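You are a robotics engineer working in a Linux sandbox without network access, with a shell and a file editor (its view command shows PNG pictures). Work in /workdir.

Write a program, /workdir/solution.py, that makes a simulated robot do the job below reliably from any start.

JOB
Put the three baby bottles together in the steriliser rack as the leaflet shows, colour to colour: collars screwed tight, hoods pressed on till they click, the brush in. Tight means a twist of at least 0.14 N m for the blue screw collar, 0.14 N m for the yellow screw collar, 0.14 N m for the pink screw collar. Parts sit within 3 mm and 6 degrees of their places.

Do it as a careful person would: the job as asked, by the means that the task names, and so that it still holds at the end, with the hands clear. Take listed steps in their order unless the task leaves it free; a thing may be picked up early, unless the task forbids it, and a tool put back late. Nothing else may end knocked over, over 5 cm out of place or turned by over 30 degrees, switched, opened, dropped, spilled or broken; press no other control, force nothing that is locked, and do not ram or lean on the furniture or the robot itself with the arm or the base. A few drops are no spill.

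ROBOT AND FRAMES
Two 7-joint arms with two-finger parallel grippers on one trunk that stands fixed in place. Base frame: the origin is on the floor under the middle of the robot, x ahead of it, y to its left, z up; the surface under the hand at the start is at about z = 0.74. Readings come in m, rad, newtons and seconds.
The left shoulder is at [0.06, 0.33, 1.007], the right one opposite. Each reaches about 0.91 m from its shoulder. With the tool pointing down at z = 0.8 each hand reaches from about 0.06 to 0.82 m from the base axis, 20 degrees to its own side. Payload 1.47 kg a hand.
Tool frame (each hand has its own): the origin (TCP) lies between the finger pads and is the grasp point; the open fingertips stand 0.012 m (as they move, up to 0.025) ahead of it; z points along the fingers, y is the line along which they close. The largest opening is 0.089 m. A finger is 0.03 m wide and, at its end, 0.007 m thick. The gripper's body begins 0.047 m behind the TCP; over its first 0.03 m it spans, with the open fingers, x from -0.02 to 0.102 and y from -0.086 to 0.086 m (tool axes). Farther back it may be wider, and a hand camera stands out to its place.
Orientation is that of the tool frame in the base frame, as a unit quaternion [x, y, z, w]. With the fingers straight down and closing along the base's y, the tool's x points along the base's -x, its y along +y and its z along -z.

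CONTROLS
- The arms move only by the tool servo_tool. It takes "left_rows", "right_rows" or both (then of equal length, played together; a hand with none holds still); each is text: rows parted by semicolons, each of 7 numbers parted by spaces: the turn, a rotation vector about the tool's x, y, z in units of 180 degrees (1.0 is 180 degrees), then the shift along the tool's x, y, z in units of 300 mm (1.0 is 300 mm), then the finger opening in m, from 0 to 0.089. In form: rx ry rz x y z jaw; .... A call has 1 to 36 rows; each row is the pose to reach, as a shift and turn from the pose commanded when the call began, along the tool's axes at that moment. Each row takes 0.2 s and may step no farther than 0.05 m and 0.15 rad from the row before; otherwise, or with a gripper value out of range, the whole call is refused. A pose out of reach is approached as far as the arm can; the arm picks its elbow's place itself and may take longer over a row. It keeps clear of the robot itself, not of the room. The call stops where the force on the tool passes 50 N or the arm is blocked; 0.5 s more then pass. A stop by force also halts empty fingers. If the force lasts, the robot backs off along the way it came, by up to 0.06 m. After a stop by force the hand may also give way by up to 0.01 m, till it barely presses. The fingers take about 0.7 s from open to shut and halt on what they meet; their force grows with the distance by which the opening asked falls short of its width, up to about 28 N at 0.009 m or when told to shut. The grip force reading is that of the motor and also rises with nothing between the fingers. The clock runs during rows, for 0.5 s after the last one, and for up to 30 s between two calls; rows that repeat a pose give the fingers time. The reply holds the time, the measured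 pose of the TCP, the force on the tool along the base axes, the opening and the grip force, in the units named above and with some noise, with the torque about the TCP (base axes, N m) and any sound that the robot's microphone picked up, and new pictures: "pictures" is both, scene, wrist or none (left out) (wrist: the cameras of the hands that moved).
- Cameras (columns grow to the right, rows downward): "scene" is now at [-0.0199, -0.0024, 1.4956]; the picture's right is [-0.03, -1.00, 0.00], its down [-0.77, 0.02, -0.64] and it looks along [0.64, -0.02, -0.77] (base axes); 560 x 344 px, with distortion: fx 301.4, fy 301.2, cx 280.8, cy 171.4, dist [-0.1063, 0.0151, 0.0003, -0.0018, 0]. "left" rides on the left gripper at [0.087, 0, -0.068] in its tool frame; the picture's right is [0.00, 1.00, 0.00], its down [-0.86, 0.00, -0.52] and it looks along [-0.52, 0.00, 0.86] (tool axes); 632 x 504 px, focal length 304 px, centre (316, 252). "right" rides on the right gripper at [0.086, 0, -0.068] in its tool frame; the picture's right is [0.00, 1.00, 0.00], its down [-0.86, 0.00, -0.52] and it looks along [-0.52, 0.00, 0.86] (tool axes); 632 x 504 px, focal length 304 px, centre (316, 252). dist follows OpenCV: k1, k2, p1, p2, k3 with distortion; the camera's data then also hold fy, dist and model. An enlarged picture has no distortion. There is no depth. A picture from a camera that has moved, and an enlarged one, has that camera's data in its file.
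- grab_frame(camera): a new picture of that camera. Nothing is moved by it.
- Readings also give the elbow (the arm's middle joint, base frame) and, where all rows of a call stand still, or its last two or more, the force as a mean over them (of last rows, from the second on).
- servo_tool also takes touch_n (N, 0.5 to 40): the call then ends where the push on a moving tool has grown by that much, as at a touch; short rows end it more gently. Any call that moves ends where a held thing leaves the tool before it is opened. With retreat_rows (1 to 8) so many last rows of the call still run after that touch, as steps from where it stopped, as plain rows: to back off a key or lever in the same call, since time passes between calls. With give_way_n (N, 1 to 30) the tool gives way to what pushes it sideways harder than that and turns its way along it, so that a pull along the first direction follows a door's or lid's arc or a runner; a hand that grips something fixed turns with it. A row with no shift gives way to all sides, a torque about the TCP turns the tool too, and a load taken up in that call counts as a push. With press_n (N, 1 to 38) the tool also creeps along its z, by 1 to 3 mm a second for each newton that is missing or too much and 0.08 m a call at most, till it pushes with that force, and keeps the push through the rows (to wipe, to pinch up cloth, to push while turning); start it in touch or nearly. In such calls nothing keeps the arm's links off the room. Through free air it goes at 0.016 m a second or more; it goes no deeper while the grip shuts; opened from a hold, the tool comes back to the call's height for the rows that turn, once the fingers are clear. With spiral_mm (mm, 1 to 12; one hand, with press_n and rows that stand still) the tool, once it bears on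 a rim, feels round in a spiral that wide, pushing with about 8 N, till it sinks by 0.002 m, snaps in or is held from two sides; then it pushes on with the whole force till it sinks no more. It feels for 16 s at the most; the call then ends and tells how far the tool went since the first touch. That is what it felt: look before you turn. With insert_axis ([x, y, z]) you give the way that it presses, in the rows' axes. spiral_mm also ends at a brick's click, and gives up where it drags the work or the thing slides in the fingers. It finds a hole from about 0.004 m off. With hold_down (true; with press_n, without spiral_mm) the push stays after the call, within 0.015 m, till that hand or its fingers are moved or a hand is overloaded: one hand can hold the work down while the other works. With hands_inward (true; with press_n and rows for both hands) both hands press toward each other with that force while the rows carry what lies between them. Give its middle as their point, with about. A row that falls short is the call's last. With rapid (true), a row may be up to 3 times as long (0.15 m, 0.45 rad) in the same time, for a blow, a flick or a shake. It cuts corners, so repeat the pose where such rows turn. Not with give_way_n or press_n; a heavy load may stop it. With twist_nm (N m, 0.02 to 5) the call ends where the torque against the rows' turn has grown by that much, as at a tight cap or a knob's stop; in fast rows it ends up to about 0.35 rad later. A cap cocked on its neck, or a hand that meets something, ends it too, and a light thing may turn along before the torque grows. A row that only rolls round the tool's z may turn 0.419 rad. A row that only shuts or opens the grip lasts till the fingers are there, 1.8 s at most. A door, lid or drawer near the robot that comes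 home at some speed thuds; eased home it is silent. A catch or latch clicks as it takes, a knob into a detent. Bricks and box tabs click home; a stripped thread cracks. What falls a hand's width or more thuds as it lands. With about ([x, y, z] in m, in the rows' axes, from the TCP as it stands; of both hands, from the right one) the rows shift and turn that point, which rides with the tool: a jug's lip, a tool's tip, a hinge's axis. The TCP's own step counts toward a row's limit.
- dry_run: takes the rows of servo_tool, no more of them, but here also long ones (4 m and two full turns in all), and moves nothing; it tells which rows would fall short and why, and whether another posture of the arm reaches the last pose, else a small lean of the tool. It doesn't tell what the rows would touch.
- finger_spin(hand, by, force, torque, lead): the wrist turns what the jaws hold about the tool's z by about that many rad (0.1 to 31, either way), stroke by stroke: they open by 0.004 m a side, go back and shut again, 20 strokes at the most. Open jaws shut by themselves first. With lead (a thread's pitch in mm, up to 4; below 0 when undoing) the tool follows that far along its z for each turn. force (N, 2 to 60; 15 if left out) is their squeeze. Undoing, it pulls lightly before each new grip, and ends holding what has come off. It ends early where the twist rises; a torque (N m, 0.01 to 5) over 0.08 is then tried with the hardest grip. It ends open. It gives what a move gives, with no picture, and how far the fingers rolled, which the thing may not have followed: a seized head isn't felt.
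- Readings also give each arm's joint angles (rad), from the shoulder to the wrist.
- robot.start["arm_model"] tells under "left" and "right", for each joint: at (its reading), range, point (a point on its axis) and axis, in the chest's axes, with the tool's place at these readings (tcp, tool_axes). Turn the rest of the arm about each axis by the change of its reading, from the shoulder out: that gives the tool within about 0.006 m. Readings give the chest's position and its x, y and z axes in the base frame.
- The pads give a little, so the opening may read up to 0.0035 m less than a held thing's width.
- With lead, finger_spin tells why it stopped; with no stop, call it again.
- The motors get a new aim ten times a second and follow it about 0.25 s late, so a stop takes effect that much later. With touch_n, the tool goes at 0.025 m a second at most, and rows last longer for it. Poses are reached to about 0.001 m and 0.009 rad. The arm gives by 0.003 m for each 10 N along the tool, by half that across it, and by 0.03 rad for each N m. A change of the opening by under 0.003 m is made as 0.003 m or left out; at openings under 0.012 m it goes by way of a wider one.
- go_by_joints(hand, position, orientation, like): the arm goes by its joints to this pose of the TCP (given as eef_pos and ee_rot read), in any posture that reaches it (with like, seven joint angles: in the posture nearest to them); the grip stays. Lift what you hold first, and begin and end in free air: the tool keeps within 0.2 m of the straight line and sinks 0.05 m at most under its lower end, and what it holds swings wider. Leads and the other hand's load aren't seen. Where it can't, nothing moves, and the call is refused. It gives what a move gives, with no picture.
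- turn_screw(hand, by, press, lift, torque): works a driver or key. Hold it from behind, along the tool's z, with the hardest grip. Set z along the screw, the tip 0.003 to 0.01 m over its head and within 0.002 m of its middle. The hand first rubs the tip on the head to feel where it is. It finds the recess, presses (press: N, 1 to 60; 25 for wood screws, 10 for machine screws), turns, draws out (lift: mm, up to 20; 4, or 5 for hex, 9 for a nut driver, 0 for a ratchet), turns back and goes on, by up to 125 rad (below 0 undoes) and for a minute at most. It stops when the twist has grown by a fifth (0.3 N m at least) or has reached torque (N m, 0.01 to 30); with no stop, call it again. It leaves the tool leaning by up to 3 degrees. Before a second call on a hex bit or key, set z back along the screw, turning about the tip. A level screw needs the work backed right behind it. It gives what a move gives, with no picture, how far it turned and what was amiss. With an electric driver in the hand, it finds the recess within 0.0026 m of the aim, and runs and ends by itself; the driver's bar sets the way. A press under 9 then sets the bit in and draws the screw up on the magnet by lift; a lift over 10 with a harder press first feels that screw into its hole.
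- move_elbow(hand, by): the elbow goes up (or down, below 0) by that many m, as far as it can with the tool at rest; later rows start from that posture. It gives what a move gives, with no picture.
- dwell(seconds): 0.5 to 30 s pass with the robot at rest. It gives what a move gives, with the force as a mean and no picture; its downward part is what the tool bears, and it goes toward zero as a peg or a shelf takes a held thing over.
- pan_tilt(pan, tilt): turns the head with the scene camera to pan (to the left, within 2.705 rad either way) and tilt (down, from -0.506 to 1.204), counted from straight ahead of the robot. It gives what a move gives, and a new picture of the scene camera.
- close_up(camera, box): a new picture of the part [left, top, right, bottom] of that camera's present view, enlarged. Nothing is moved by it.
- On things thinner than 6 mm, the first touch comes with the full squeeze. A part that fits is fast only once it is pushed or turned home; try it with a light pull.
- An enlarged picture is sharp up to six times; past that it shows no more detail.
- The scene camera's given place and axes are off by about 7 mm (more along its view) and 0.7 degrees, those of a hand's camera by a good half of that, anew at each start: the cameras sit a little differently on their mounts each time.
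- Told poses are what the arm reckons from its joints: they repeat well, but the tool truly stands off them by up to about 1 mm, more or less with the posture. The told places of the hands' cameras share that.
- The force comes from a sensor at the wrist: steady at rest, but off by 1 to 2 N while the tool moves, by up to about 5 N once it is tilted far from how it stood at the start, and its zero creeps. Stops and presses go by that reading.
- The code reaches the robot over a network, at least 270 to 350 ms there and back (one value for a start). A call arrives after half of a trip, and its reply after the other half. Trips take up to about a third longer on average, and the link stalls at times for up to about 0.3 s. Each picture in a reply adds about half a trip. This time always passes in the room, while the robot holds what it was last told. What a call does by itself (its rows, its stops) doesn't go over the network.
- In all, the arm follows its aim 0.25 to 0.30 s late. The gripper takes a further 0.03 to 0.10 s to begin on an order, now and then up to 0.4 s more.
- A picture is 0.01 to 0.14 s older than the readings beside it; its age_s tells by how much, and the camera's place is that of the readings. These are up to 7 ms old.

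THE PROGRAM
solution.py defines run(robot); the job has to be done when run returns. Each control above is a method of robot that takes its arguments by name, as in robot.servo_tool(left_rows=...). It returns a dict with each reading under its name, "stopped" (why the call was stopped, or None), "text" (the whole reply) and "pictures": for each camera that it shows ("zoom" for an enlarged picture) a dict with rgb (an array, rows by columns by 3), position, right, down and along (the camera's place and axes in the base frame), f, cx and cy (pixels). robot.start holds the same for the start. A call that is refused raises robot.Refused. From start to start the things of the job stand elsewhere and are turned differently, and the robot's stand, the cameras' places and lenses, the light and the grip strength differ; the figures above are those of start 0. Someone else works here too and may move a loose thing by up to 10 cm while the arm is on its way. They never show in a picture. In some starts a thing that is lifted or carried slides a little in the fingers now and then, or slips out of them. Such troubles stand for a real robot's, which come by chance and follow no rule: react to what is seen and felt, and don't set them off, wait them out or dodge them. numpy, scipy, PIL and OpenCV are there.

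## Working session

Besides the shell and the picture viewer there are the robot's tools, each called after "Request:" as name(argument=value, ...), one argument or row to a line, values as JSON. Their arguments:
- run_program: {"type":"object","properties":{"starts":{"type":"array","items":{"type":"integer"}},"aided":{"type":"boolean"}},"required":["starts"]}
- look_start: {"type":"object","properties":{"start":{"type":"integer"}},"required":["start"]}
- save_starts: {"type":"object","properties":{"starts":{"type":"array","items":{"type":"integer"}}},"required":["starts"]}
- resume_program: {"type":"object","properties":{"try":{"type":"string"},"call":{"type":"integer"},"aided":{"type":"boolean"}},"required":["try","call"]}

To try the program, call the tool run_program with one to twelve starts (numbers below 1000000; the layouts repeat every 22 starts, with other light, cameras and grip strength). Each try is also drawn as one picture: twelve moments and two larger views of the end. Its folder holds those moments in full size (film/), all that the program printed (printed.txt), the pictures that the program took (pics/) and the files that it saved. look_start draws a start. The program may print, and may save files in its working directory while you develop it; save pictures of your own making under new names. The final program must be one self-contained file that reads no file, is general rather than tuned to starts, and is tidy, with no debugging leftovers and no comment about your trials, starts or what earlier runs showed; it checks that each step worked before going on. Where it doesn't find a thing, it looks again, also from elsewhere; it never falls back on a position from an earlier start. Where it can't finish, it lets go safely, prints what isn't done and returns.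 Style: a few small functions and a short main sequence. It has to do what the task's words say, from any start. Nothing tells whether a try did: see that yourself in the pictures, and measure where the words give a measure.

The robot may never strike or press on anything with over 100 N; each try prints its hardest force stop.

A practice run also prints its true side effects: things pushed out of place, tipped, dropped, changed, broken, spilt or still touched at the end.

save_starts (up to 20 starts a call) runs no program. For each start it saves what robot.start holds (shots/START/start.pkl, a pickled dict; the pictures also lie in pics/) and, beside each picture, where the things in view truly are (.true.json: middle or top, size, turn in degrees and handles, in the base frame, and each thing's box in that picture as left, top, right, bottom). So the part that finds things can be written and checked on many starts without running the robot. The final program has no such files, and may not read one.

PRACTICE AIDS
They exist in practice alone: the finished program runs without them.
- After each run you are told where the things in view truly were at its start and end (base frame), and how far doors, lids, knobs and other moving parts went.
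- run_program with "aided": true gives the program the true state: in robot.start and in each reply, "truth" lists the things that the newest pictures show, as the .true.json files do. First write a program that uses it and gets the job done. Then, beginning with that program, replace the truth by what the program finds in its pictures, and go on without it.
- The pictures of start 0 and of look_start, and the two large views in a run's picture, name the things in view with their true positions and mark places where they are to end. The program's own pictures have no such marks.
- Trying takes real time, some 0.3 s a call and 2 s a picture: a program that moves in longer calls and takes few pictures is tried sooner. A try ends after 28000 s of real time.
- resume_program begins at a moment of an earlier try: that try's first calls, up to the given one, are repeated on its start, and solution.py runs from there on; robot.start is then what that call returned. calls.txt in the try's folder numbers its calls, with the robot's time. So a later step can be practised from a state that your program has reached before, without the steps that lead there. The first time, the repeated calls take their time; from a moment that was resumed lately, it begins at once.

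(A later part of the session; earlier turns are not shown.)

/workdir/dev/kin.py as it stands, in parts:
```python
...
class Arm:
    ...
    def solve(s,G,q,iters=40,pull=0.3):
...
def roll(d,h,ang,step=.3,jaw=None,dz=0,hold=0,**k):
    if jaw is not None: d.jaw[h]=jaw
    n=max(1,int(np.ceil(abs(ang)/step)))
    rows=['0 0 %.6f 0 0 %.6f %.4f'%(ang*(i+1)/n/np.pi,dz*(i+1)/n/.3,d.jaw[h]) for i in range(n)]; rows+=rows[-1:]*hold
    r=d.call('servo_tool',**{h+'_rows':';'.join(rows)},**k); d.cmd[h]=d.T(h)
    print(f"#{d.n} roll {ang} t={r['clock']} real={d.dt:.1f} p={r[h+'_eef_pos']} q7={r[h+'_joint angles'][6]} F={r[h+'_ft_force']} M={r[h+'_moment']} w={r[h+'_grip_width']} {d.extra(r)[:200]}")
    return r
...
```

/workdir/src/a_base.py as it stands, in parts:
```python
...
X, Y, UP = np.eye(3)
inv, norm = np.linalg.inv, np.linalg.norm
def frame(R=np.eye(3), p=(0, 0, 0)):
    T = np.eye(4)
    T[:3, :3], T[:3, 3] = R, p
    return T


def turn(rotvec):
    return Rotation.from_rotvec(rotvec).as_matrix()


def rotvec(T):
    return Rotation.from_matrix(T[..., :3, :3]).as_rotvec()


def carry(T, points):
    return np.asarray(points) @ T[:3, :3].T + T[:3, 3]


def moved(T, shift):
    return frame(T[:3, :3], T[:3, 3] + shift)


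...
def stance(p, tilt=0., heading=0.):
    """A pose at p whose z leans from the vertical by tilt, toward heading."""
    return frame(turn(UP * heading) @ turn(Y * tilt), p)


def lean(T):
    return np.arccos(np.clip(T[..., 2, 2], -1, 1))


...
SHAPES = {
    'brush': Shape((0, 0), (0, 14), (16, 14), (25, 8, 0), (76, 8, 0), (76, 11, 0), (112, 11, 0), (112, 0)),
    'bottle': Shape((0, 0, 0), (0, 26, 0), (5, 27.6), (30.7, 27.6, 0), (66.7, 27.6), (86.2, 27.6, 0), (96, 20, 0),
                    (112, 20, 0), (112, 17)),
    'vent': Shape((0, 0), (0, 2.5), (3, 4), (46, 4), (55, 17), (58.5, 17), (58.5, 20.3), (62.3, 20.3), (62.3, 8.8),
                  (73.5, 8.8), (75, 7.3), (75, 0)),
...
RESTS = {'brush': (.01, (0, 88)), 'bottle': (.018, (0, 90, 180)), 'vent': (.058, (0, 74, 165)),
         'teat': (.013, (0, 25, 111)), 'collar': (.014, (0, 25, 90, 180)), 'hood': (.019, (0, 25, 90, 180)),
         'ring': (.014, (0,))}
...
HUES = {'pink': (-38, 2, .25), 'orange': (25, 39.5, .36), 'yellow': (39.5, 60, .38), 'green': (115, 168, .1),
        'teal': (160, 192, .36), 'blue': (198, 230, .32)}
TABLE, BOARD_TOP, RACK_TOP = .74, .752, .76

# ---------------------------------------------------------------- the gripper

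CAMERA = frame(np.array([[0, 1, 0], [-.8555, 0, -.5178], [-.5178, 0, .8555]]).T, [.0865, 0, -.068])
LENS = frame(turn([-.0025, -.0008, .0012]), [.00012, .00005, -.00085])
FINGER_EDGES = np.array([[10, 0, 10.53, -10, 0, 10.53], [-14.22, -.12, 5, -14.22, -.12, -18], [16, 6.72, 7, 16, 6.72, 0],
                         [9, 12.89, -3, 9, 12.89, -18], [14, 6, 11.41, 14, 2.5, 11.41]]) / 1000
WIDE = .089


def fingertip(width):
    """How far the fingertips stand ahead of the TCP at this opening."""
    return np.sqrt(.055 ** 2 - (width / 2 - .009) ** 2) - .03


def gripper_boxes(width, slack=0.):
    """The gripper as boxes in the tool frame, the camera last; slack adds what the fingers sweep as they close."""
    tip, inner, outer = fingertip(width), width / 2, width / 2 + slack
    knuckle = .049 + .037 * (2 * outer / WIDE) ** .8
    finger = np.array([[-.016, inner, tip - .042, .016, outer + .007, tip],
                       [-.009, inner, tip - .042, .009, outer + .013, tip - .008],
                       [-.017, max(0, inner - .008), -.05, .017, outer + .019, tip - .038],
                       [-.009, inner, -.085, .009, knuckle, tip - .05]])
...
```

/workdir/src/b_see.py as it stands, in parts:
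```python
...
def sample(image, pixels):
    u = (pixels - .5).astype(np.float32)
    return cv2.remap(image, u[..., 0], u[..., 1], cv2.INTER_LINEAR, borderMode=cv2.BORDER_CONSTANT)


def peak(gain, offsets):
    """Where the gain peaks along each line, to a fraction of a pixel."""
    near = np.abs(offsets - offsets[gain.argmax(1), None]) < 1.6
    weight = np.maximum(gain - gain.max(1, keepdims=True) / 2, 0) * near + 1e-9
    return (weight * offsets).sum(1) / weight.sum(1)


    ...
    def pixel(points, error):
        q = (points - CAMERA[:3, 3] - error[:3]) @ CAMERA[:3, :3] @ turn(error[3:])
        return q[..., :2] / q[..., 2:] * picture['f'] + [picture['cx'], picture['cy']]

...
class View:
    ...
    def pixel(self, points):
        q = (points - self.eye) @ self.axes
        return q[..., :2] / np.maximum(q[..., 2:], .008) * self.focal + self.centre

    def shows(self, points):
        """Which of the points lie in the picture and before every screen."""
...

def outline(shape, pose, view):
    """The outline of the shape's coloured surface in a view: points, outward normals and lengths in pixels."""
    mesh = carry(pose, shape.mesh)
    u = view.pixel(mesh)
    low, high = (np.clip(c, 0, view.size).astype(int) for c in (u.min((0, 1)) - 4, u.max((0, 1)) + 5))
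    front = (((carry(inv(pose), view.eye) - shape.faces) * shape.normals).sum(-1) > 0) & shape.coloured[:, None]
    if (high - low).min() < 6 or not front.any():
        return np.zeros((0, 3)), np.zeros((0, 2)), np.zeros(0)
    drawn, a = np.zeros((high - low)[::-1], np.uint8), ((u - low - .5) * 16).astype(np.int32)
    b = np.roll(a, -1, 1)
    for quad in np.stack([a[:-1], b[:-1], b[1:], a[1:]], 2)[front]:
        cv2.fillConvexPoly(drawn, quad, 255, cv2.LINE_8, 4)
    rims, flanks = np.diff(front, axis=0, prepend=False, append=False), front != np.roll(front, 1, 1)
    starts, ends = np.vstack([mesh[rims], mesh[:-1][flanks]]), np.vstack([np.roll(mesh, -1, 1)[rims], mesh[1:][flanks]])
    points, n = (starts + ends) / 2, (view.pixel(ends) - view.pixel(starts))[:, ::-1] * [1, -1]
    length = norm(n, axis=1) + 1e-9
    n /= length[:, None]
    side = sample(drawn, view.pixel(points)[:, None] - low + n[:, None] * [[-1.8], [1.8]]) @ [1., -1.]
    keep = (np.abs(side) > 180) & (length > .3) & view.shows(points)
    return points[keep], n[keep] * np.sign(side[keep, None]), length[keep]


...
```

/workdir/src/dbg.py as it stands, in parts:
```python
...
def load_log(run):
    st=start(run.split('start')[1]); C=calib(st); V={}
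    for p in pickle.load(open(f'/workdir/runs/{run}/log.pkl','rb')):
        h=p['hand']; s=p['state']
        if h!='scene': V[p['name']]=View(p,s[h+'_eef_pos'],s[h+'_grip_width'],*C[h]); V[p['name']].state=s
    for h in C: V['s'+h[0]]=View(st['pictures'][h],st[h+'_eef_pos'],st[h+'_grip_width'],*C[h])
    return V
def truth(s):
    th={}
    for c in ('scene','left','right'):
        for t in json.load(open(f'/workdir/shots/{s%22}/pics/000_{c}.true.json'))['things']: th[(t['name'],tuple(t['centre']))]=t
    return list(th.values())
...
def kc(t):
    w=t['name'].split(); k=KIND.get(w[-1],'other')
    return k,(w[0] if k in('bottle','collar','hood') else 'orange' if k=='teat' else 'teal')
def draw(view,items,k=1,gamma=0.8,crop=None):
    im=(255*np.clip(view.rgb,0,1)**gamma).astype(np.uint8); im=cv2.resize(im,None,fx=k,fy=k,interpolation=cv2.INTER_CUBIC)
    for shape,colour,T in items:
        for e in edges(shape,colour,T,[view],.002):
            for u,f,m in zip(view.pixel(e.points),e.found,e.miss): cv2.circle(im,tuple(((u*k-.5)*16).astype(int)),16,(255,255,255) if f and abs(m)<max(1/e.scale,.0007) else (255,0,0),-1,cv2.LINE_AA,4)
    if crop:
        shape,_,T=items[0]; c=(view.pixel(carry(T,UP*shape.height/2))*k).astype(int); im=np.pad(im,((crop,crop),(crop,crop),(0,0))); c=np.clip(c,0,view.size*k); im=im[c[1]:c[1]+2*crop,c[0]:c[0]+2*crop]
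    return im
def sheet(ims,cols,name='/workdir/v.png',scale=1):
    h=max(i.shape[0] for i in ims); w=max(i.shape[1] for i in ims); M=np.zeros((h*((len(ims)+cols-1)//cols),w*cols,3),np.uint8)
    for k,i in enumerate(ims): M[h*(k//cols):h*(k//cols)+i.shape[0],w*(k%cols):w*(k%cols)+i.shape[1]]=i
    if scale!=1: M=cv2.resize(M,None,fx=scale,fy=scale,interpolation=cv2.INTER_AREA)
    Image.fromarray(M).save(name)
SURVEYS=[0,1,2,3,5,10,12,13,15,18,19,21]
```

```bash
cd /workdir; python3 - <<'E'
import re
p='src/a_base.py'; s=open(p).read()
s=s.replace('''TABLE, BOARD_TOP, RACK_TOP = .74, .752, .76
''','''TABLE, BOARD_TOP, RACK_TOP = .74, .752, .76
SLOTS = {'pink': -.095, 'yellow': 0., 'blue': .095}
OWN_COLOURS = {'brush': 'teal', 'vent': 'teal', 'teat': 'orange'}


class Part(namedtuple('Part', 'kind colour pose')):
    """A thing with the pose of its foot."""

    @property
    def shape(self):
        return SHAPES[self.kind]

    @property
    def middle(self):
        return carry(self.pose, UP * self.shape.height / 2)

    @property
    def points(self):
        return carry(self.pose, self.shape.points)

    def at(self, pose):
        return self._replace(pose=pose)
''')
open(p,'w').write(s)
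p='src/b_see.py'; s=open(p).read()
i=s.index('def outline(')
s=s[:i]+'''def outline(part, view):
    """The outline of the part's coloured surface in a view: points, outward normals and lengths in pixels."""
    shape, mesh = part.shape, carry(part.pose, part.shape.mesh)
    u = view.pixel(mesh)
    low, high = (np.clip(c, 0, view.size).astype(int) for c in (u.min((0, 1)) - 4, u.max((0, 1)) + 5))
    front = (((carry(inv(part.pose), view.eye) - shape.faces) * shape.normals).sum(-1) > 0) & shape.coloured[:, None]
    if (high - low).min() < 6 or not front.any():
        return np.zeros((0, 3)), np.zeros((0, 2)), np.zeros(0)
    drawn, a = np.zeros((high - low)[::-1], np.uint8), ((u - low - .5) * 16).astype(np.int32)
    b = np.roll(a, -1, 1)
    for quad in np.stack([a[:-1], b[:-1], b[1:], a[1:]], 2)[front]:
        cv2.fillConvexPoly(drawn, quad, 255, cv2.LINE_8, 4)
    rims, flanks = np.diff(front, axis=0, prepend=False, append=False), front != np.roll(front, 1, 1)
    starts, ends = np.vstack([mesh[rims], mesh[:-1][flanks]]), np.vstack([np.roll(mesh, -1, 1)[rims], mesh[1:][flanks]])
    points, n = (starts + ends) / 2, (view.pixel(ends) - view.pixel(starts))[:, ::-1] * [1, -1]
    length = norm(n, axis=1) + 1e-9
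    n /= length[:, None]
    side = sample(drawn, view.pixel(points)[:, None] - low + n[:, None] * [[-1.8], [1.8]]) @ [1., -1.]
    keep = (np.abs(side) > 180) & (length > .3) & view.shows(points)
    return points[keep], n[keep] * np.sign(side[keep, None]), length[keep]


Edges = namedtuple('Edges', 'view points normals length miss found scale')


def edges(parts, views, reach):
    """For each part and view, how far outside the outline the colour's edge lies (miss), searched within reach."""
    for part, view in itertools.product(parts, views):
        points, n, length = outline(part, view)
        if len(points):
            scale = view.focal / ((points.mean(0) - view.eye) @ view.axes[:, 2])
            span = np.clip(reach * scale, 3, 40)
            offsets = np.arange(-span - 2, span + 2.01, .5)
            lines = view.pixel(points)[:, None] + n[:, None] * offsets[:, None]
            mask, rgb, offsets = sample(view.masks[part.colour], lines) / 255, sample(view.rgb, lines), offsets[4:-4]
            gain = norm(rgb[:, 5:-3] - rgb[:, 3:-5], axis=2) * np.maximum(mask[:, :-8] - mask[:, 8:], 0)
            gain /= 1 + (offsets / span) ** 2
            yield Edges(view, points, n, length / scale, (peak(gain, offsets) + .28) / scale, gain.max(1) > .012, scale)


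# How far a fit may be expected to shift along and turn about x, y and z, and the reaches of its rounds.
FREE, RESTING = (.01, .01, .01, .3, .3, .3), (.01, .01, .002, .2, .2, .2)
STANDING, HELD = (.005, .005, .0001, .001, .001, .05), (.002, .0003, .002, .01, .06, .01)
COARSE, FINE = (.012, .008, .005), (.005, .003, .002, .0015)


def fit(parts, views, doubt, reaches=FINE, about=None):
    """The motion that takes the parts' outlines onto the edges of their colours; doubt counts in the frame about."""
    about = frame(p=np.mean([part.middle for part in parts], 0)) if about is None else about
    prior, total, motion, axes = np.diag(1 / np.square(doubt)), np.zeros(6), np.eye(4), about[:3, :3].T
    for reach in reaches:
        pivot, rows = carry(motion, about[:3, 3]), [np.zeros((0, 9))]
        for e in edges([part.at(motion @ part.pose) for part in parts], views, reach):
            steps = np.stack([a + 0 * e.points for a in axes] + [np.cross(a, e.points - pivot) for a in axes])
            slopes = ((e.view.pixel(e.points + steps * 1e-4) - e.view.pixel(e.points)) * e.normals).sum(-1) / 1e-4
            noise = np.full(len(e.miss), max(.0003, .5 / e.scale))
            rows.append(np.c_[slopes.T / e.scale, e.miss, e.length * e.found / .004, noise])
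        rows, step = np.vstack(rows), np.zeros(6)
        slopes, (miss, weight, noise) = rows[:, :6], rows[:, 6:].T
        for share in (1, .5, .25):
            w = weight / noise ** 2 / (1 + ((miss - slopes @ step) / np.maximum(noise, reach * share)) ** 2) ** 2
            step = np.linalg.solve(slopes.T * w @ slopes + prior, slopes.T * w @ miss - prior @ total)
        total += step
        motion = frame(turn(step[3:] @ axes), pivot + step[:3] @ axes) @ moved(motion, -pivot)
    return motion


def fitted(part, views, *how):
    return part.at(fit([part], views, *how) @ part.pose)


def agreement(parts, views):
    """The share of the outlines in sight that lies on edges of their colours."""
    hit = seen = 0.
    for e in edges(parts, views, .002):
        seen += e.length.sum()
        hit += (e.length * e.found / (1 + (e.miss / max(1 / e.scale, .0007)) ** 4)).sum()
    return hit / (seen + .02)


def votes(views, colour, points):
    """For each point of a grid, the share of the views open to it that show the colour there."""
    hits, seen = 0., 0.
    for view in views:
        u = view.pixel(points)
        hits, seen = hits + sample(view.masks[colour] & view.open, u) / 255, seen + sample(view.open, u) / 255
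    return hits / (seen + .5)


def level_grid(z):
    x, y = np.meshgrid(np.arange(.2, 1.05, .004), np.arange(-.7, .8, .004), indexing='ij')
    return np.stack([x, y, z + 0 * x], -1).astype(np.float32)


def spots(views, colour):
    """Places near the table where most views show the colour, the clearest first."""
    share = np.max([votes(views, colour, level_grid(z)) for z in np.arange(TABLE + .008, TABLE + .06, .008)], 0)
    share = cv2.GaussianBlur((share ** 3).astype(np.float32), (0, 0), 4.5)
    tops = (share > .02) & (share == cv2.dilate(share, np.ones((7, 7), np.uint8)))
    return level_grid(0)[tops][np.argsort(-share[tops])]


'''
open(p,'w').write(s)
p='src/dbg.py'; s=open(p).read()
i=s.index('def draw('); j=s.index('def sheet(')
s=s[:i]+'''def draw(view,items,k=1,gamma=0.8,crop=None):
    im=(255*np.clip(view.rgb,0,1)**gamma).astype(np.uint8); im=cv2.resize(im,None,fx=k,fy=k,interpolation=cv2.INTER_CUBIC)
    for e in edges(items,[view],.002):
        for u,f,m in zip(view.pixel(e.points),e.found,e.miss): cv2.circle(im,tuple(((u*k-.5)*16).astype(int)),16,(255,255,255) if f and abs(m)<max(1/e.scale,.0007) else (255,0,0),-1,cv2.LINE_AA,4)
    if crop:
        c=(view.pixel(items[0].middle)*k).astype(int); im=np.pad(im,((crop,crop),(crop,crop),(0,0))); c=np.clip(c,0,view.size*k); im=im[c[1]:c[1]+2*crop,c[0]:c[0]+2*crop]
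    return im
'''+s[j:]
open(p,'w').write(s)
E
src/py <<'E'
for s in SURVEYS:
    V=list(load_log(f'008_start{s}').values()); t0=time.time()
    S={c:spots(V,c) for c in HUES if c!='green'}
    out=[]
    for t in truth(s):
        k,c=kc(t)
        if k in('rack','other'): continue
        d=norm(S[c][:,:2]-t['centre'][:2],axis=1); out.append(f"{k[:2]}{'' if t['tilt']<10 else t['tilt']}:{d.min()*1000:.0f}#{d.argmin()}")
    print(s,round(time.time()-t0,1),{c:len(v) for c,v in S.items()},' '.join(out))
E
```

```text
0 1.2 {'pink': 9, 'orange': 50, 'yellow': 9, 'teal': 4, 'blue': 9} bo90:24#3 ve74:21#2 te:2#43 bo:17#3 ve:2#0 te:3#45 bo:11#3 ve74:15#1 te:0#44 br:3#3 co:2#1 ho:5#0 co20:1#0 ho:3#1 co24:4#1 ho:2#0
1 1.1 {'pink': 8, 'orange': 33, 'yellow': 9, 'teal': 4, 'blue': 7} bo:18#2 ve74:15#2 te30:9#29 bo:11#5 ve74:16#0 te111:11#30 bo:6#5 ve:4#1 te:2#28 br:7#3 co:1#1 ho:2#0 co19:3#0 ho:3#1 co:2#1 ho:2#0
2 1.2 {'pink': 9, 'orange': 42, 'yellow': 10, 'teal': 4, 'blue': 7} bo:16#3 ve74:18#0 te:1#38 bo:16#3 ve74:16#1 te23:9#39 bo:16#3 ve:4#2 te:2#37 br:6#3 co22:6#1 ho:3#0 co:2#1 ho23:1#0 co19:1#1 ho28:1#0
3 1.2 {'pink': 9, 'orange': 9, 'yellow': 9, 'teal': 4, 'blue': 7} bo:19#2 ve86:17#0 te:3#5 bo:8#5 ve74:17#1 te:2#4 bo:19#3 ve86:14#2 te28:9#3 br:5#3 co27:1#1 ho:1#0 co:1#1 ho:2#0 co:1#1 ho:1#0
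5 1.2 {'pink': 8, 'orange': 105, 'yellow': 8, 'teal': 4, 'blue': 8} bo:19#3 ve74:14#2 te:2#102 bo:16#2 ve62:11#0 te22:6#100 bo:9#5 ve74:15#1 te:2#101 br:7#3 co:2#1 ho:3#0 co21:4#1 ho:3#0 co22:3#1 ho:3#0
10 1.0 {'pink': 9, 'orange': 10, 'yellow': 10, 'teal': 4, 'blue': 7} bo:15#3 ve62:13#1 te28:6#3 bo:13#5 ve62:16#0 te:1#5 bo90:25#3 ve86:18#2 te:1#4 br:7#3 co:2#1 ho:2#0 co:1#1 ho:3#0 co:0#2 ho:1#0
12 1.0 {'pink': 8, 'orange': 63, 'yellow': 9, 'teal': 4, 'blue': 7} bo:14#3 ve74:12#2 te:2#58 bo:14#3 ve74:15#1 te:1#60 bo:11#2 ve74:11#0 te111:8#59 br:3#3 co:2#0 ho:3#1 co20:4#1 ho26:2#0 co26:2#1 ho:1#0
13 1.0 {'pink': 9, 'orange': 7, 'yellow': 7, 'teal': 4, 'blue': 7} bo:18#3 ve74:4#2 te37:11#3 bo:13#4 ve74:19#0 te:1#2 bo90:23#3 ve74:16#1 te:3#4 br:5#3 co21:6#1 ho22:6#0 co:1#1 ho:1#0 co:2#2 ho:3#1
15 1.0 {'pink': 9, 'orange': 11, 'yellow': 11, 'teal': 4, 'blue': 9} bo:14#3 ve62:16#0 bo:10#3 ve74:13#1 te23:8#6 bo:15#3 ve74:16#2 te:2#8 br:2#3 co:4#1 ho27:2#0 co18:4#1 ho23:1#0 co22:5#1 ho:1#0
18 1.0 {'pink': 8, 'orange': 10, 'yellow': 10, 'teal': 4, 'blue': 7} bo:19#3 ve74:12#1 te:1#4 bo90:21#3 ve74:13#2 te:1#5 bo:14#3 ve62:16#0 te:2#7 br:4#3 co:1#1 ho:3#0 co:2#1 ho:1#0 co:2#1 ho:1#0
19 1.0 {'pink': 8, 'orange': 15, 'yellow': 10, 'teal': 4, 'blue': 7} bo:17#2 ve74:19#0 te:2#9 bo:9#3 ve74:19#2 te35:7#11 bo:9#3 ve67:14#1 te:1#12 br:5#3 co:1#1 ho180:2#0 co:3#1 ho:3#0 co20:2#1 ho:1#0
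21 1.0 {'pink': 8, 'orange': 101, 'yellow': 7, 'teal': 4, 'blue': 7} bo:18#3 ve74:17#0 te27:10#98 bo:15#2 ve86:16#1 te:2#96 bo:15#3 ve86:19#2 te:1#97 br:5#3 co:1#1 ho:1#0 co:1#0 ho:1#1 co:1#1 ho:0#0
```

```bash
cd /workdir; cat > src/c_find.py <<'E'
# ---------------------------------------------------------------- finding

def find_board(views):
    """The pose of the green board's top, its y along the long side; None if it isn't in sight."""
    grid = level_grid(BOARD_TOP)
    green = cv2.morphologyEx((votes(views, 'green', grid) > .5).astype(np.uint8), cv2.MORPH_OPEN, np.ones((3, 3)))
    if green.sum() < 5000:
        return None
    patch = max(cv2.findContours(green, cv2.RETR_EXTERNAL, cv2.CHAIN_APPROX_NONE)[0], key=cv2.contourArea)[:, 0]
    middle, size, angle = cv2.minAreaRect(grid[patch[:, 1], patch[:, 0], :2] * 1000)
    return stance([*np.divide(middle, 1000), BOARD_TOP], 0, np.radians((angle + 45) % 90 - 45)) if max(size) > 770 else None
E
src/py <<'E'
ims=[]
for s in SURVEYS:
    V=list(load_log(f'008_start{s}').values()); B=find_board(V)
    print(s,B[:3,3],np.degrees(rotvec(B))[2])
    L=B@stance([.182,0,TABLE-BOARD_TOP],np.radians(30))
    z,y=np.meshgrid(np.arange(.34,-.02,-.002),np.arange(.45,-.45,-.002),indexing='ij')
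    P=carry(L,np.stack([0*y,y,z],-1))
    S=[np.where(sample(v.open,v.pixel(P))[...,None]>250,sample(v.rgb,v.pixel(P)),np.nan) for v in V]
    im=np.nan_to_num(np.nanmedian(S,0)); ims.append((np.clip(im,0,1)*255).astype(np.uint8))
sheet(ims,3)
E
```

```text
0 [0.618 0.054 0.752] 0.0
1 [0.618 0.052 0.752] 0.0
2 [0.616 0.004 0.752] 0.0
3 [0.618 0.054 0.752] 0.0
5 [ 0.618 -0.046  0.752] 0.0
10 [0.618 0.054 0.752] 0.0
12 [ 0.618 -0.046  0.752] 0.0
13 [0.618 0.004 0.752] 0.0
15 [0.618 0.152 0.752] 0.0
18 [0.618 0.154 0.752] 0.0
19 [0.618 0.054 0.752] 0.0
21 [ 0.618 -0.044  0.752] 0.0/tmp/run_3556.py:413: RuntimeWarning: All-NaN slice encountered
  im=np.nan_to_num(np.nanmedian(S,0)); ims.append((np.clip(im,0,1)*255).astype(np.uint8))
```

View /workdir/v.png

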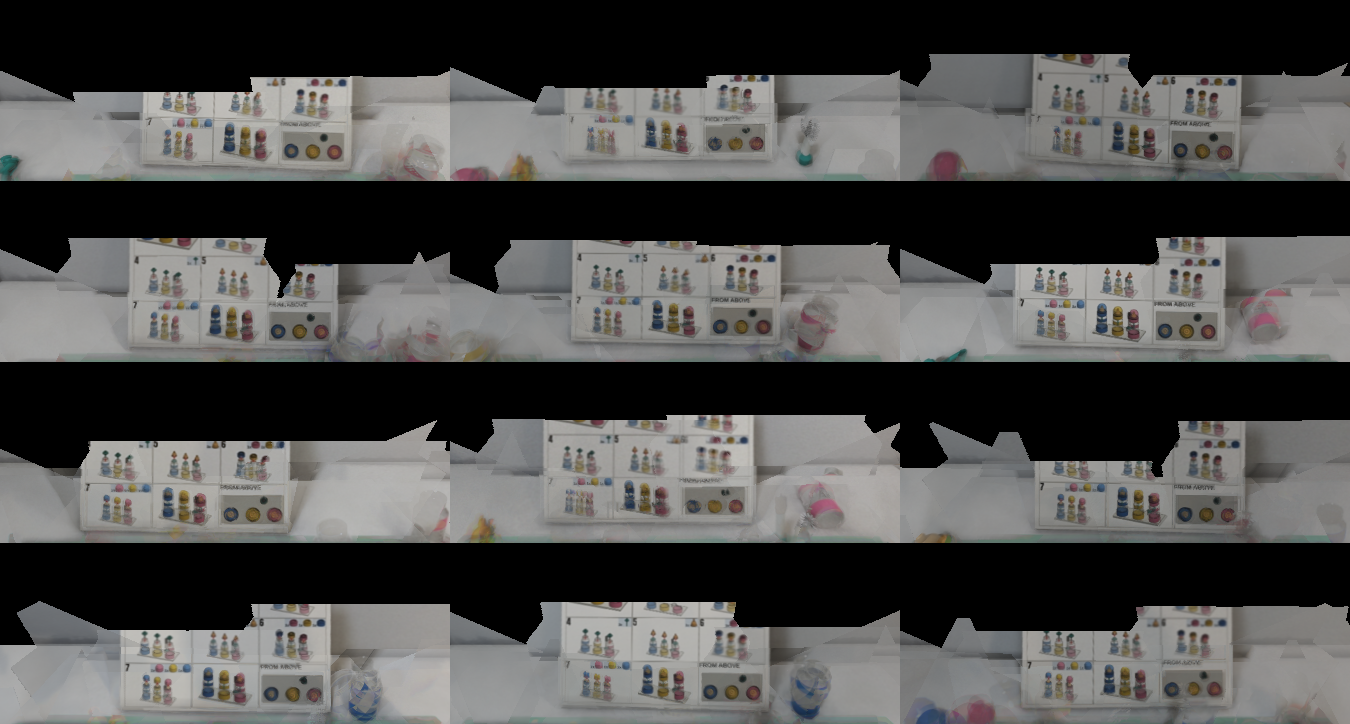

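```bash
cd /workdir; cat > src/c_find.py <<'E'
# ---------------------------------------------------------------- finding

def rings(rack):
    return [Part('ring', colour, rack @ frame(p=Y * offset)) for colour, offset in SLOTS.items()]


def nearest(views, point, count=4):
    """The views that see the point from closest by."""
    return sorted((v for v in views if v.shows(point[None])[0]), key=lambda v: norm(v.eye - point))[:count]


def find_board(views):
    """The pose of the green board's top, its y along the long side, or None."""
    grid = level_grid(BOARD_TOP)
    green = cv2.morphologyEx((votes(views, 'green', grid) > .5).astype(np.uint8), cv2.MORPH_OPEN, np.ones((3, 3)))
    if green.sum() < 5000:
        return None
    patch = max(cv2.findContours(green, cv2.RETR_EXTERNAL, cv2.CHAIN_APPROX_NONE)[0], key=cv2.contourArea)[:, 0]
    middle, size, angle = cv2.minAreaRect(grid[patch[:, 1], patch[:, 0], :2] * 1000)
    if np.abs(np.sort(size) / 1000 - BOARD * 2).max() < .03:
        return stance([*np.divide(middle, 1000), BOARD_TOP], 0, np.radians((angle + 45) % 90 - 45))


def find_leaflet(views, board):
    """Points on the leaflet, which leans behind the board; its drawing of the rack tells how far to the side."""
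    slope = board @ stance([.178, 0, TABLE - BOARD_TOP], np.radians(30))
    y, z = np.meshgrid(np.arange(-.3, .1, .002), np.arange(.016, .06, .002))
    drawing = np.prod([votes(views, colour, carry(slope, np.stack([0 * y, y + .42 * offset, z], -1))) + .02
                       for colour, offset in SLOTS.items()], 0).sum(0)
    side = y[0, drawing >= drawing.max() * .8]
    y, z = np.meshgrid(np.arange(side.min() - .082, side.max() + .36, .012), np.arange(0, .32, .012))
    return carry(slope, np.stack([0 * y, y, z], -1)).reshape(-1, 3)


def find_rack(views, found):
    """The pose of the foot of the rack's middle ring, its y toward the blue one, or None."""
    poses = []
    for a, b in itertools.product(found['pink'], found['blue']):
        if abs(norm(b - a) - 2 * SLOTS['blue']) < .04:
            pose = stance((a + b) / 2 + UP * RACK_TOP, 0, np.arctan2(*(b - a)[1::-1]) - np.pi / 2)
            poses.append(fit(rings(pose), views, STANDING, COARSE + FINE) @ pose)
    scores = [agreement(rings(pose), views) for pose in poses]
    return poses[np.argmax(scores)] if max(scores, default=0) > SURE else None


class Scene:
    """What is known of the table: the fixed things, the rack, the parts in their seats and the loose ones."""

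    def __init__(self):
        self.board = self.rack = self.leaflet = None
        self.seated, self.loose = {}, []

    def ground(self, points):
        """The height of the table, the board or the rack's plate under each point."""
        on_board = (np.abs(carry(inv(self.board), points)[..., :2]) < BOARD).all(-1)
        on_rack = (np.abs(carry(inv(self.rack), points)[..., :2] - [.022, 0]) < PLATE).all(-1)
        return np.where(on_rack, RACK_TOP, np.where(on_board, BOARD_TOP, TABLE))

    def guesses(self, kind, colour, spot):
        """The ways in which a part may rest with its colour over the spot, upright first."""
        height, tilts = RESTS[kind]
        for tilt in tilts:
            count = 12 if tilt % 180 else 6 if kind == 'bottle' else 1
            for heading in np.arange(count) * 2 * np.pi / count:
                pose = stance(spot, np.radians(tilt), heading)
                part = Part(kind, colour, pose @ frame(p=[.012 * (count == 6), 0, -height]))
                yield part.at(moved(part.pose, UP * (self.ground(part.points) - part.points[:, 2]).max()))

    def rests(self, part):
        points = part.points
        return abs((points[:, 2] - self.ground(points)).min()) < .009

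    def explain(self, kinds, colour, spot, views):
        """For each of the kinds, the part that looks most like what lies at the spot, with its score."""
        views, best = nearest(views, spot + UP * (BOARD_TOP + .02)), []
        for kind in kinds:
            tried = [fitted(guess, views[:3], RESTING, COARSE) for guess in self.guesses(kind, colour, spot)]
            tried.sort(key=lambda part: -agreement([part], views))
            tried = [fitted(part, views, FREE, COARSE[-1:] + FINE) for part in tried[:3]]
            best.append(max(((agreement([part], views), part) for part in tried), key=lambda pair: pair[0]))
        return best
E
python3 - <<'E'
p='/workdir/src/a_base.py'; s=open(p).read()
s=s.replace("SLOTS = {","BOARD, PLATE = np.array([.16, .4]), np.array([.0625, .135])  # half sizes\nSLOTS = {")
open(p,'w').write(s)
p='/workdir/src/b_see.py'; s=open(p).read()
s=s.replace("COARSE, FINE = (.012, .008, .005), (.005, .003, .002, .0015)\n","COARSE, FINE = (.012, .008, .005), (.005, .003, .002, .0015)\nSURE = .4  # the agreement from which a part counts as seen\n")
open(p,'w').write(s)
E
src/py <<'E'
for s in SURVEYS[:4]:
    V=list(load_log(f'008_start{s}').values()); t0=time.time()
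    S={c:spots(V,c) for c in HUES if c!='green'}
    sc=Scene(); sc.board=find_board(V); sc.leaflet=find_leaflet(V,sc.board); sc.rack=find_rack(V,S)
    print(s,'leaflet',sc.leaflet[:,1].min()-sc.board[1,3],np.ptp(sc.leaflet[:,1]),'rack',sc.rack[:3,3],np.degrees(rotvec(sc.rack)),agreement(rings(sc.rack),V),time.time()-t0)
    for t in truth(s):
        k,c=kc(t)
        if k in('rack','other'): continue
        d=norm(S[c][:,:2]-t['centre'][:2],axis=1); t0=time.time()
        kinds=['brush','vent'] if c=='teal' else ['teat'] if c=='orange' else ['bottle','collar','hood']
        R=sc.explain(kinds,c,S[c][d.argmin()],V)
        print('  ',c,k,t['tilt'],' | '.join(f"{p.kind} {a:.2f} {np.degrees(lean(p.pose)):.0f} {norm(p.middle-t['centre'])*1000:.1f}" for a,p in R),round(time.time()-t0,1))
E
```

```text
0 leaflet -0.2619999999999999 0.4440000000000004 rack [0.543  0.0536 0.7599] [-0.0596 -0.0172  0.6232] 0.6974282245964776 2.9565539360046387
   blue bottle 90 bottle 0.45 82 20.1 | collar 0.39 89 16.3 | hood 0.39 95 10.1 1.5
   teal vent 74 brush 0.38 87 64.7 | vent 0.60 76 2.5 1.0
   orange teat 0 teat 0.80 2 2.4 0.6
   yellow bottle 0 bottle 0.61 0 1.7 | collar 0.26 171 46.7 | hood 0.27 156 47.1 1.7
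   teal vent 0 brush 0.31 113 47.1 | vent 0.71 1 1.3 1.0
   orange teat 0 teat 0.83 2 2.6 0.5
   pink bottle 0 bottle 0.72 1 2.5 | collar 0.39 177 47.9 | hood 0.32 11 38.1 1.7
   teal vent 74 brush 0.44 90 63.3 | vent 0.76 72 1.9 0.9
   orange teat 0 teat 0.59 1 1.9 0.6
   teal brush 0 brush 0.67 1 1.3 | vent 0.26 124 32.3 1.0
   blue collar 0 bottle 0.28 10 44.8 | collar 0.83 2 1.0 | hood 0.65 162 8.9 1.8
   blue hood 0 bottle 0.20 169 18.4 | collar 0.53 115 5.5 | hood 0.71 4 1.6 1.7
   yellow collar 20 bottle 0.29 2 41.5 | collar 0.81 20 0.9 | hood 0.69 46 5.9 1.6
   yellow hood 0 bottle 0.16 173 25.8 | collar 0.48 113 7.9 | hood 0.68 172 14.4 1.7
   pink collar 24 bottle 0.28 9 39.1 | collar 0.84 23 2.7 | hood 0.60 44 4.7 1.7
   pink hood 0 bottle 0.16 11 47.4 | collar 0.42 110 1.7 | hood 0.60 8 3.4 1.7
1 leaflet -0.21199999999999986 0.5880000000000005 rack [0.5431 0.0529 0.7602] [0.0988 0.0329 0.0214] 0.8792507351977918 3.120681047439575
   blue bottle 0 bottle 0.91 0 0.8 | collar 0.37 69 33.7 | hood 0.35 43 40.4 1.6
   teal vent 74 brush 0.46 82 60.8 | vent 0.84 73 1.3 1.0
   orange teat 30 teat 0.85 30 1.1 0.6
   yellow bottle 0 bottle 0.79 0 0.8 | collar 0.29 175 46.8 | hood 0.28 18 35.6 1.7
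   teal vent 74 brush 0.44 91 62.9 | vent 0.86 73 1.3 1.0
   orange teat 111 teat 0.90 109 0.7 0.6
   pink bottle 0 bottle 0.76 0 0.6 | collar 0.27 177 47.0 | hood 0.26 8 34.2 1.9
   teal vent 0 brush 0.38 107 48.9 | vent 0.86 0 0.7 1.2
   orange teat 0 teat 0.94 1 1.1 0.7
   teal brush 0 brush 0.84 0 2.0 | vent 0.23 86 54.7 1.1
   blue collar 0 bottle 0.28 8 42.7 | collar 0.87 2 3.2 | hood 0.64 162 5.5 1.7
   blue hood 0 bottle 0.24 18 42.1 | collar 0.60 119 5.6 | hood 0.81 1 1.0 1.5
   yellow collar 19 bottle 0.28 13 40.1 | collar 0.89 18 1.1 | hood 0.65 168 9.5 1.8
   yellow hood 0 bottle 0.16 4 42.8 | collar 0.39 102 1.3 | hood 0.69 3 2.8 1.7
   pink collar 0 bottle 0.28 25 45.7 | collar 0.80 2 3.6 | hood 0.62 26 11.0 1.8
   pink hood 0 bottle 0.24 61 44.2 | collar 0.56 102 2.3 | hood 0.74 7 1.2 1.6
2 leaflet -0.24199999999999988 0.5760000000000005 rack [0.5426 0.0036 0.7597] [ 0.0255 -0.0153  0.032 ] 0.8616628455769013 3.4343478679656982
   blue bottle 0 bottle 0.90 0 1.0 | collar 0.33 27 46.5 | hood 0.36 33 43.2 1.9
   teal vent 74 brush 0.43 101 64.3 | vent 0.80 74 0.6 1.1
   orange teat 0 teat 0.83 1 1.1 0.7
   yellow bottle 0 bottle 0.75 0 1.0 | collar 0.29 71 40.1 | hood 0.31 122 46.6 1.9
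   teal vent 74 brush 0.47 108 30.7 | vent 0.86 76 1.7 1.1
   orange teat 23 teat 0.86 23 0.9 0.6
   pink bottle 0 bottle 0.82 0 1.2 | collar 0.36 179 43.6 | hood 0.39 48 38.5 1.8
   teal vent 0 brush 0.38 117 44.8 | vent 0.82 1 1.8 1.2
   orange teat 0 teat 0.90 1 1.4 0.4
   teal brush 0 brush 0.80 0 1.3 | vent 0.25 128 31.7 1.1
   blue collar 22 bottle 0.26 4 42.5 | collar 0.82 22 0.9 | hood 0.61 40 6.7 1.9
   blue hood 0 bottle 0.24 119 31.2 | collar 0.59 70 5.7 | hood 0.82 0 2.4 1.9
   yellow collar 0 bottle 0.28 11 41.1 | collar 0.84 1 2.7 | hood 0.62 8 7.0 1.7
   yellow hood 23 bottle 0.17 6 43.3 | collar 0.45 70 5.1 | hood 0.76 22 0.5 1.8
   pink collar 19 bottle 0.26 22 39.1 | collar 0.79 18 1.5 | hood 0.62 168 8.8 1.7
   pink hood 28 bottle 0.21 61 43.3 | collar 0.55 55 5.4 | hood 0.80 30 1.1 1.7
3 leaflet -0.23199999999999987 0.4440000000000004 rack [0.5433 0.054  0.7599] [ 0.1023 -0.0065  0.1682] 0.7464214567421561 3.1154446601867676
   blue bottle 0 bottle 0.90 0 0.8 | collar 0.37 177 47.5 | hood 0.42 37 43.0 1.7
   teal vent 86 brush 0.48 99 61.7 | vent 0.73 87 2.7 1.0
   orange teat 0 teat 0.65 5 2.8 0.6
   yellow bottle 0 bottle 0.73 0 1.4 | collar 0.28 78 34.8 | hood 0.24 68 27.4 1.6
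   teal vent 74 brush 0.50 107 32.8 | vent 0.66 74 0.8 1.0
   orange teat 0 teat 0.70 2 1.7 0.6
   pink bottle 0 bottle 0.79 0 1.2 | collar 0.39 177 45.8 | hood 0.30 14 36.0 1.6
   teal vent 86 brush 0.42 93 61.6 | vent 0.62 86 1.0 1.0
   orange teat 28 teat 0.90 28 1.2 0.5
   teal brush 0 brush 0.56 1 1.7 | vent 0.23 71 61.2 1.0
   blue collar 27 bottle 0.27 18 39.6 | collar 0.79 25 0.8 | hood 0.62 41 6.1 1.6
   blue hood 0 bottle 0.21 18 37.2 | collar 0.53 63 6.5 | hood 0.69 176 12.3 1.6
   yellow collar 0 bottle 0.29 6 43.5 | collar 0.85 1 2.3 | hood 0.66 162 7.3 1.6
   yellow hood 0 bottle 0.23 85 41.9 | collar 0.54 76 5.2 | hood 0.65 5 1.2 1.6
   pink collar 0 bottle 0.25 16 47.7 | collar 0.81 2 2.3 | hood 0.69 166 8.7 1.6
   pink hood 0 bottle 0.18 166 22.0 | collar 0.55 74 4.9 | hood 0.64 18 1.7 1.4
```

```bash
cd /workdir; src/py <<'E'
ims=[]
for s,c,tl in ((19,None,180),(0,'yellow',0),(3,'blue',0),(3,'pink',0)):
    V=list(load_log(f'008_start{s}').values())
    for t in truth(s):
        k,cc=kc(t)
        if k=='hood' and (cc==c or c is None) and abs(t['tilt']-tl)<5:
            p=Part(k,cc,stance(t['centre'],np.radians(tl))@frame(p=-UP*.0215)); vs=nearest(V,p.middle,5)
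            q=Part(k,cc,stance(t['centre'],np.radians(180-tl))@frame(p=-UP*.0215))
            print(s,cc,t['centre'],[round(agreement([x],vs[:4]),2) for x in (p,fitted(p,vs[:4],STANDING),fitted(p,vs[:4],FREE),fitted(q,vs[:4],STANDING),fitted(q,vs[:4],FREE))])
            ims+=[draw(v,[p],4,crop=150) for v in vs]+[np.zeros((9,9,3),np.uint8)]*(5-len(vs))
sheet(ims,5)
E
```

```text
19 blue [0.378, 0.303, 0.761] [np.float64(0.5), np.float64(0.61), np.float64(0.61), np.float64(0.14), np.float64(0.4)]
0 yellow [0.602, -0.222, 0.773] [np.float64(0.64), np.float64(0.66), np.float64(0.66), np.float64(0.43), np.float64(0.69)]
3 blue [0.693, 0.167, 0.773] [np.float64(0.54), np.float64(0.63), np.float64(0.66), np.float64(0.29), np.float64(0.69)]
3 pink [0.72, 0.371, 0.773] [np.float64(0.45), np.float64(0.6), np.float64(0.64), np.float64(0.27), np.float64(0.56)]
```

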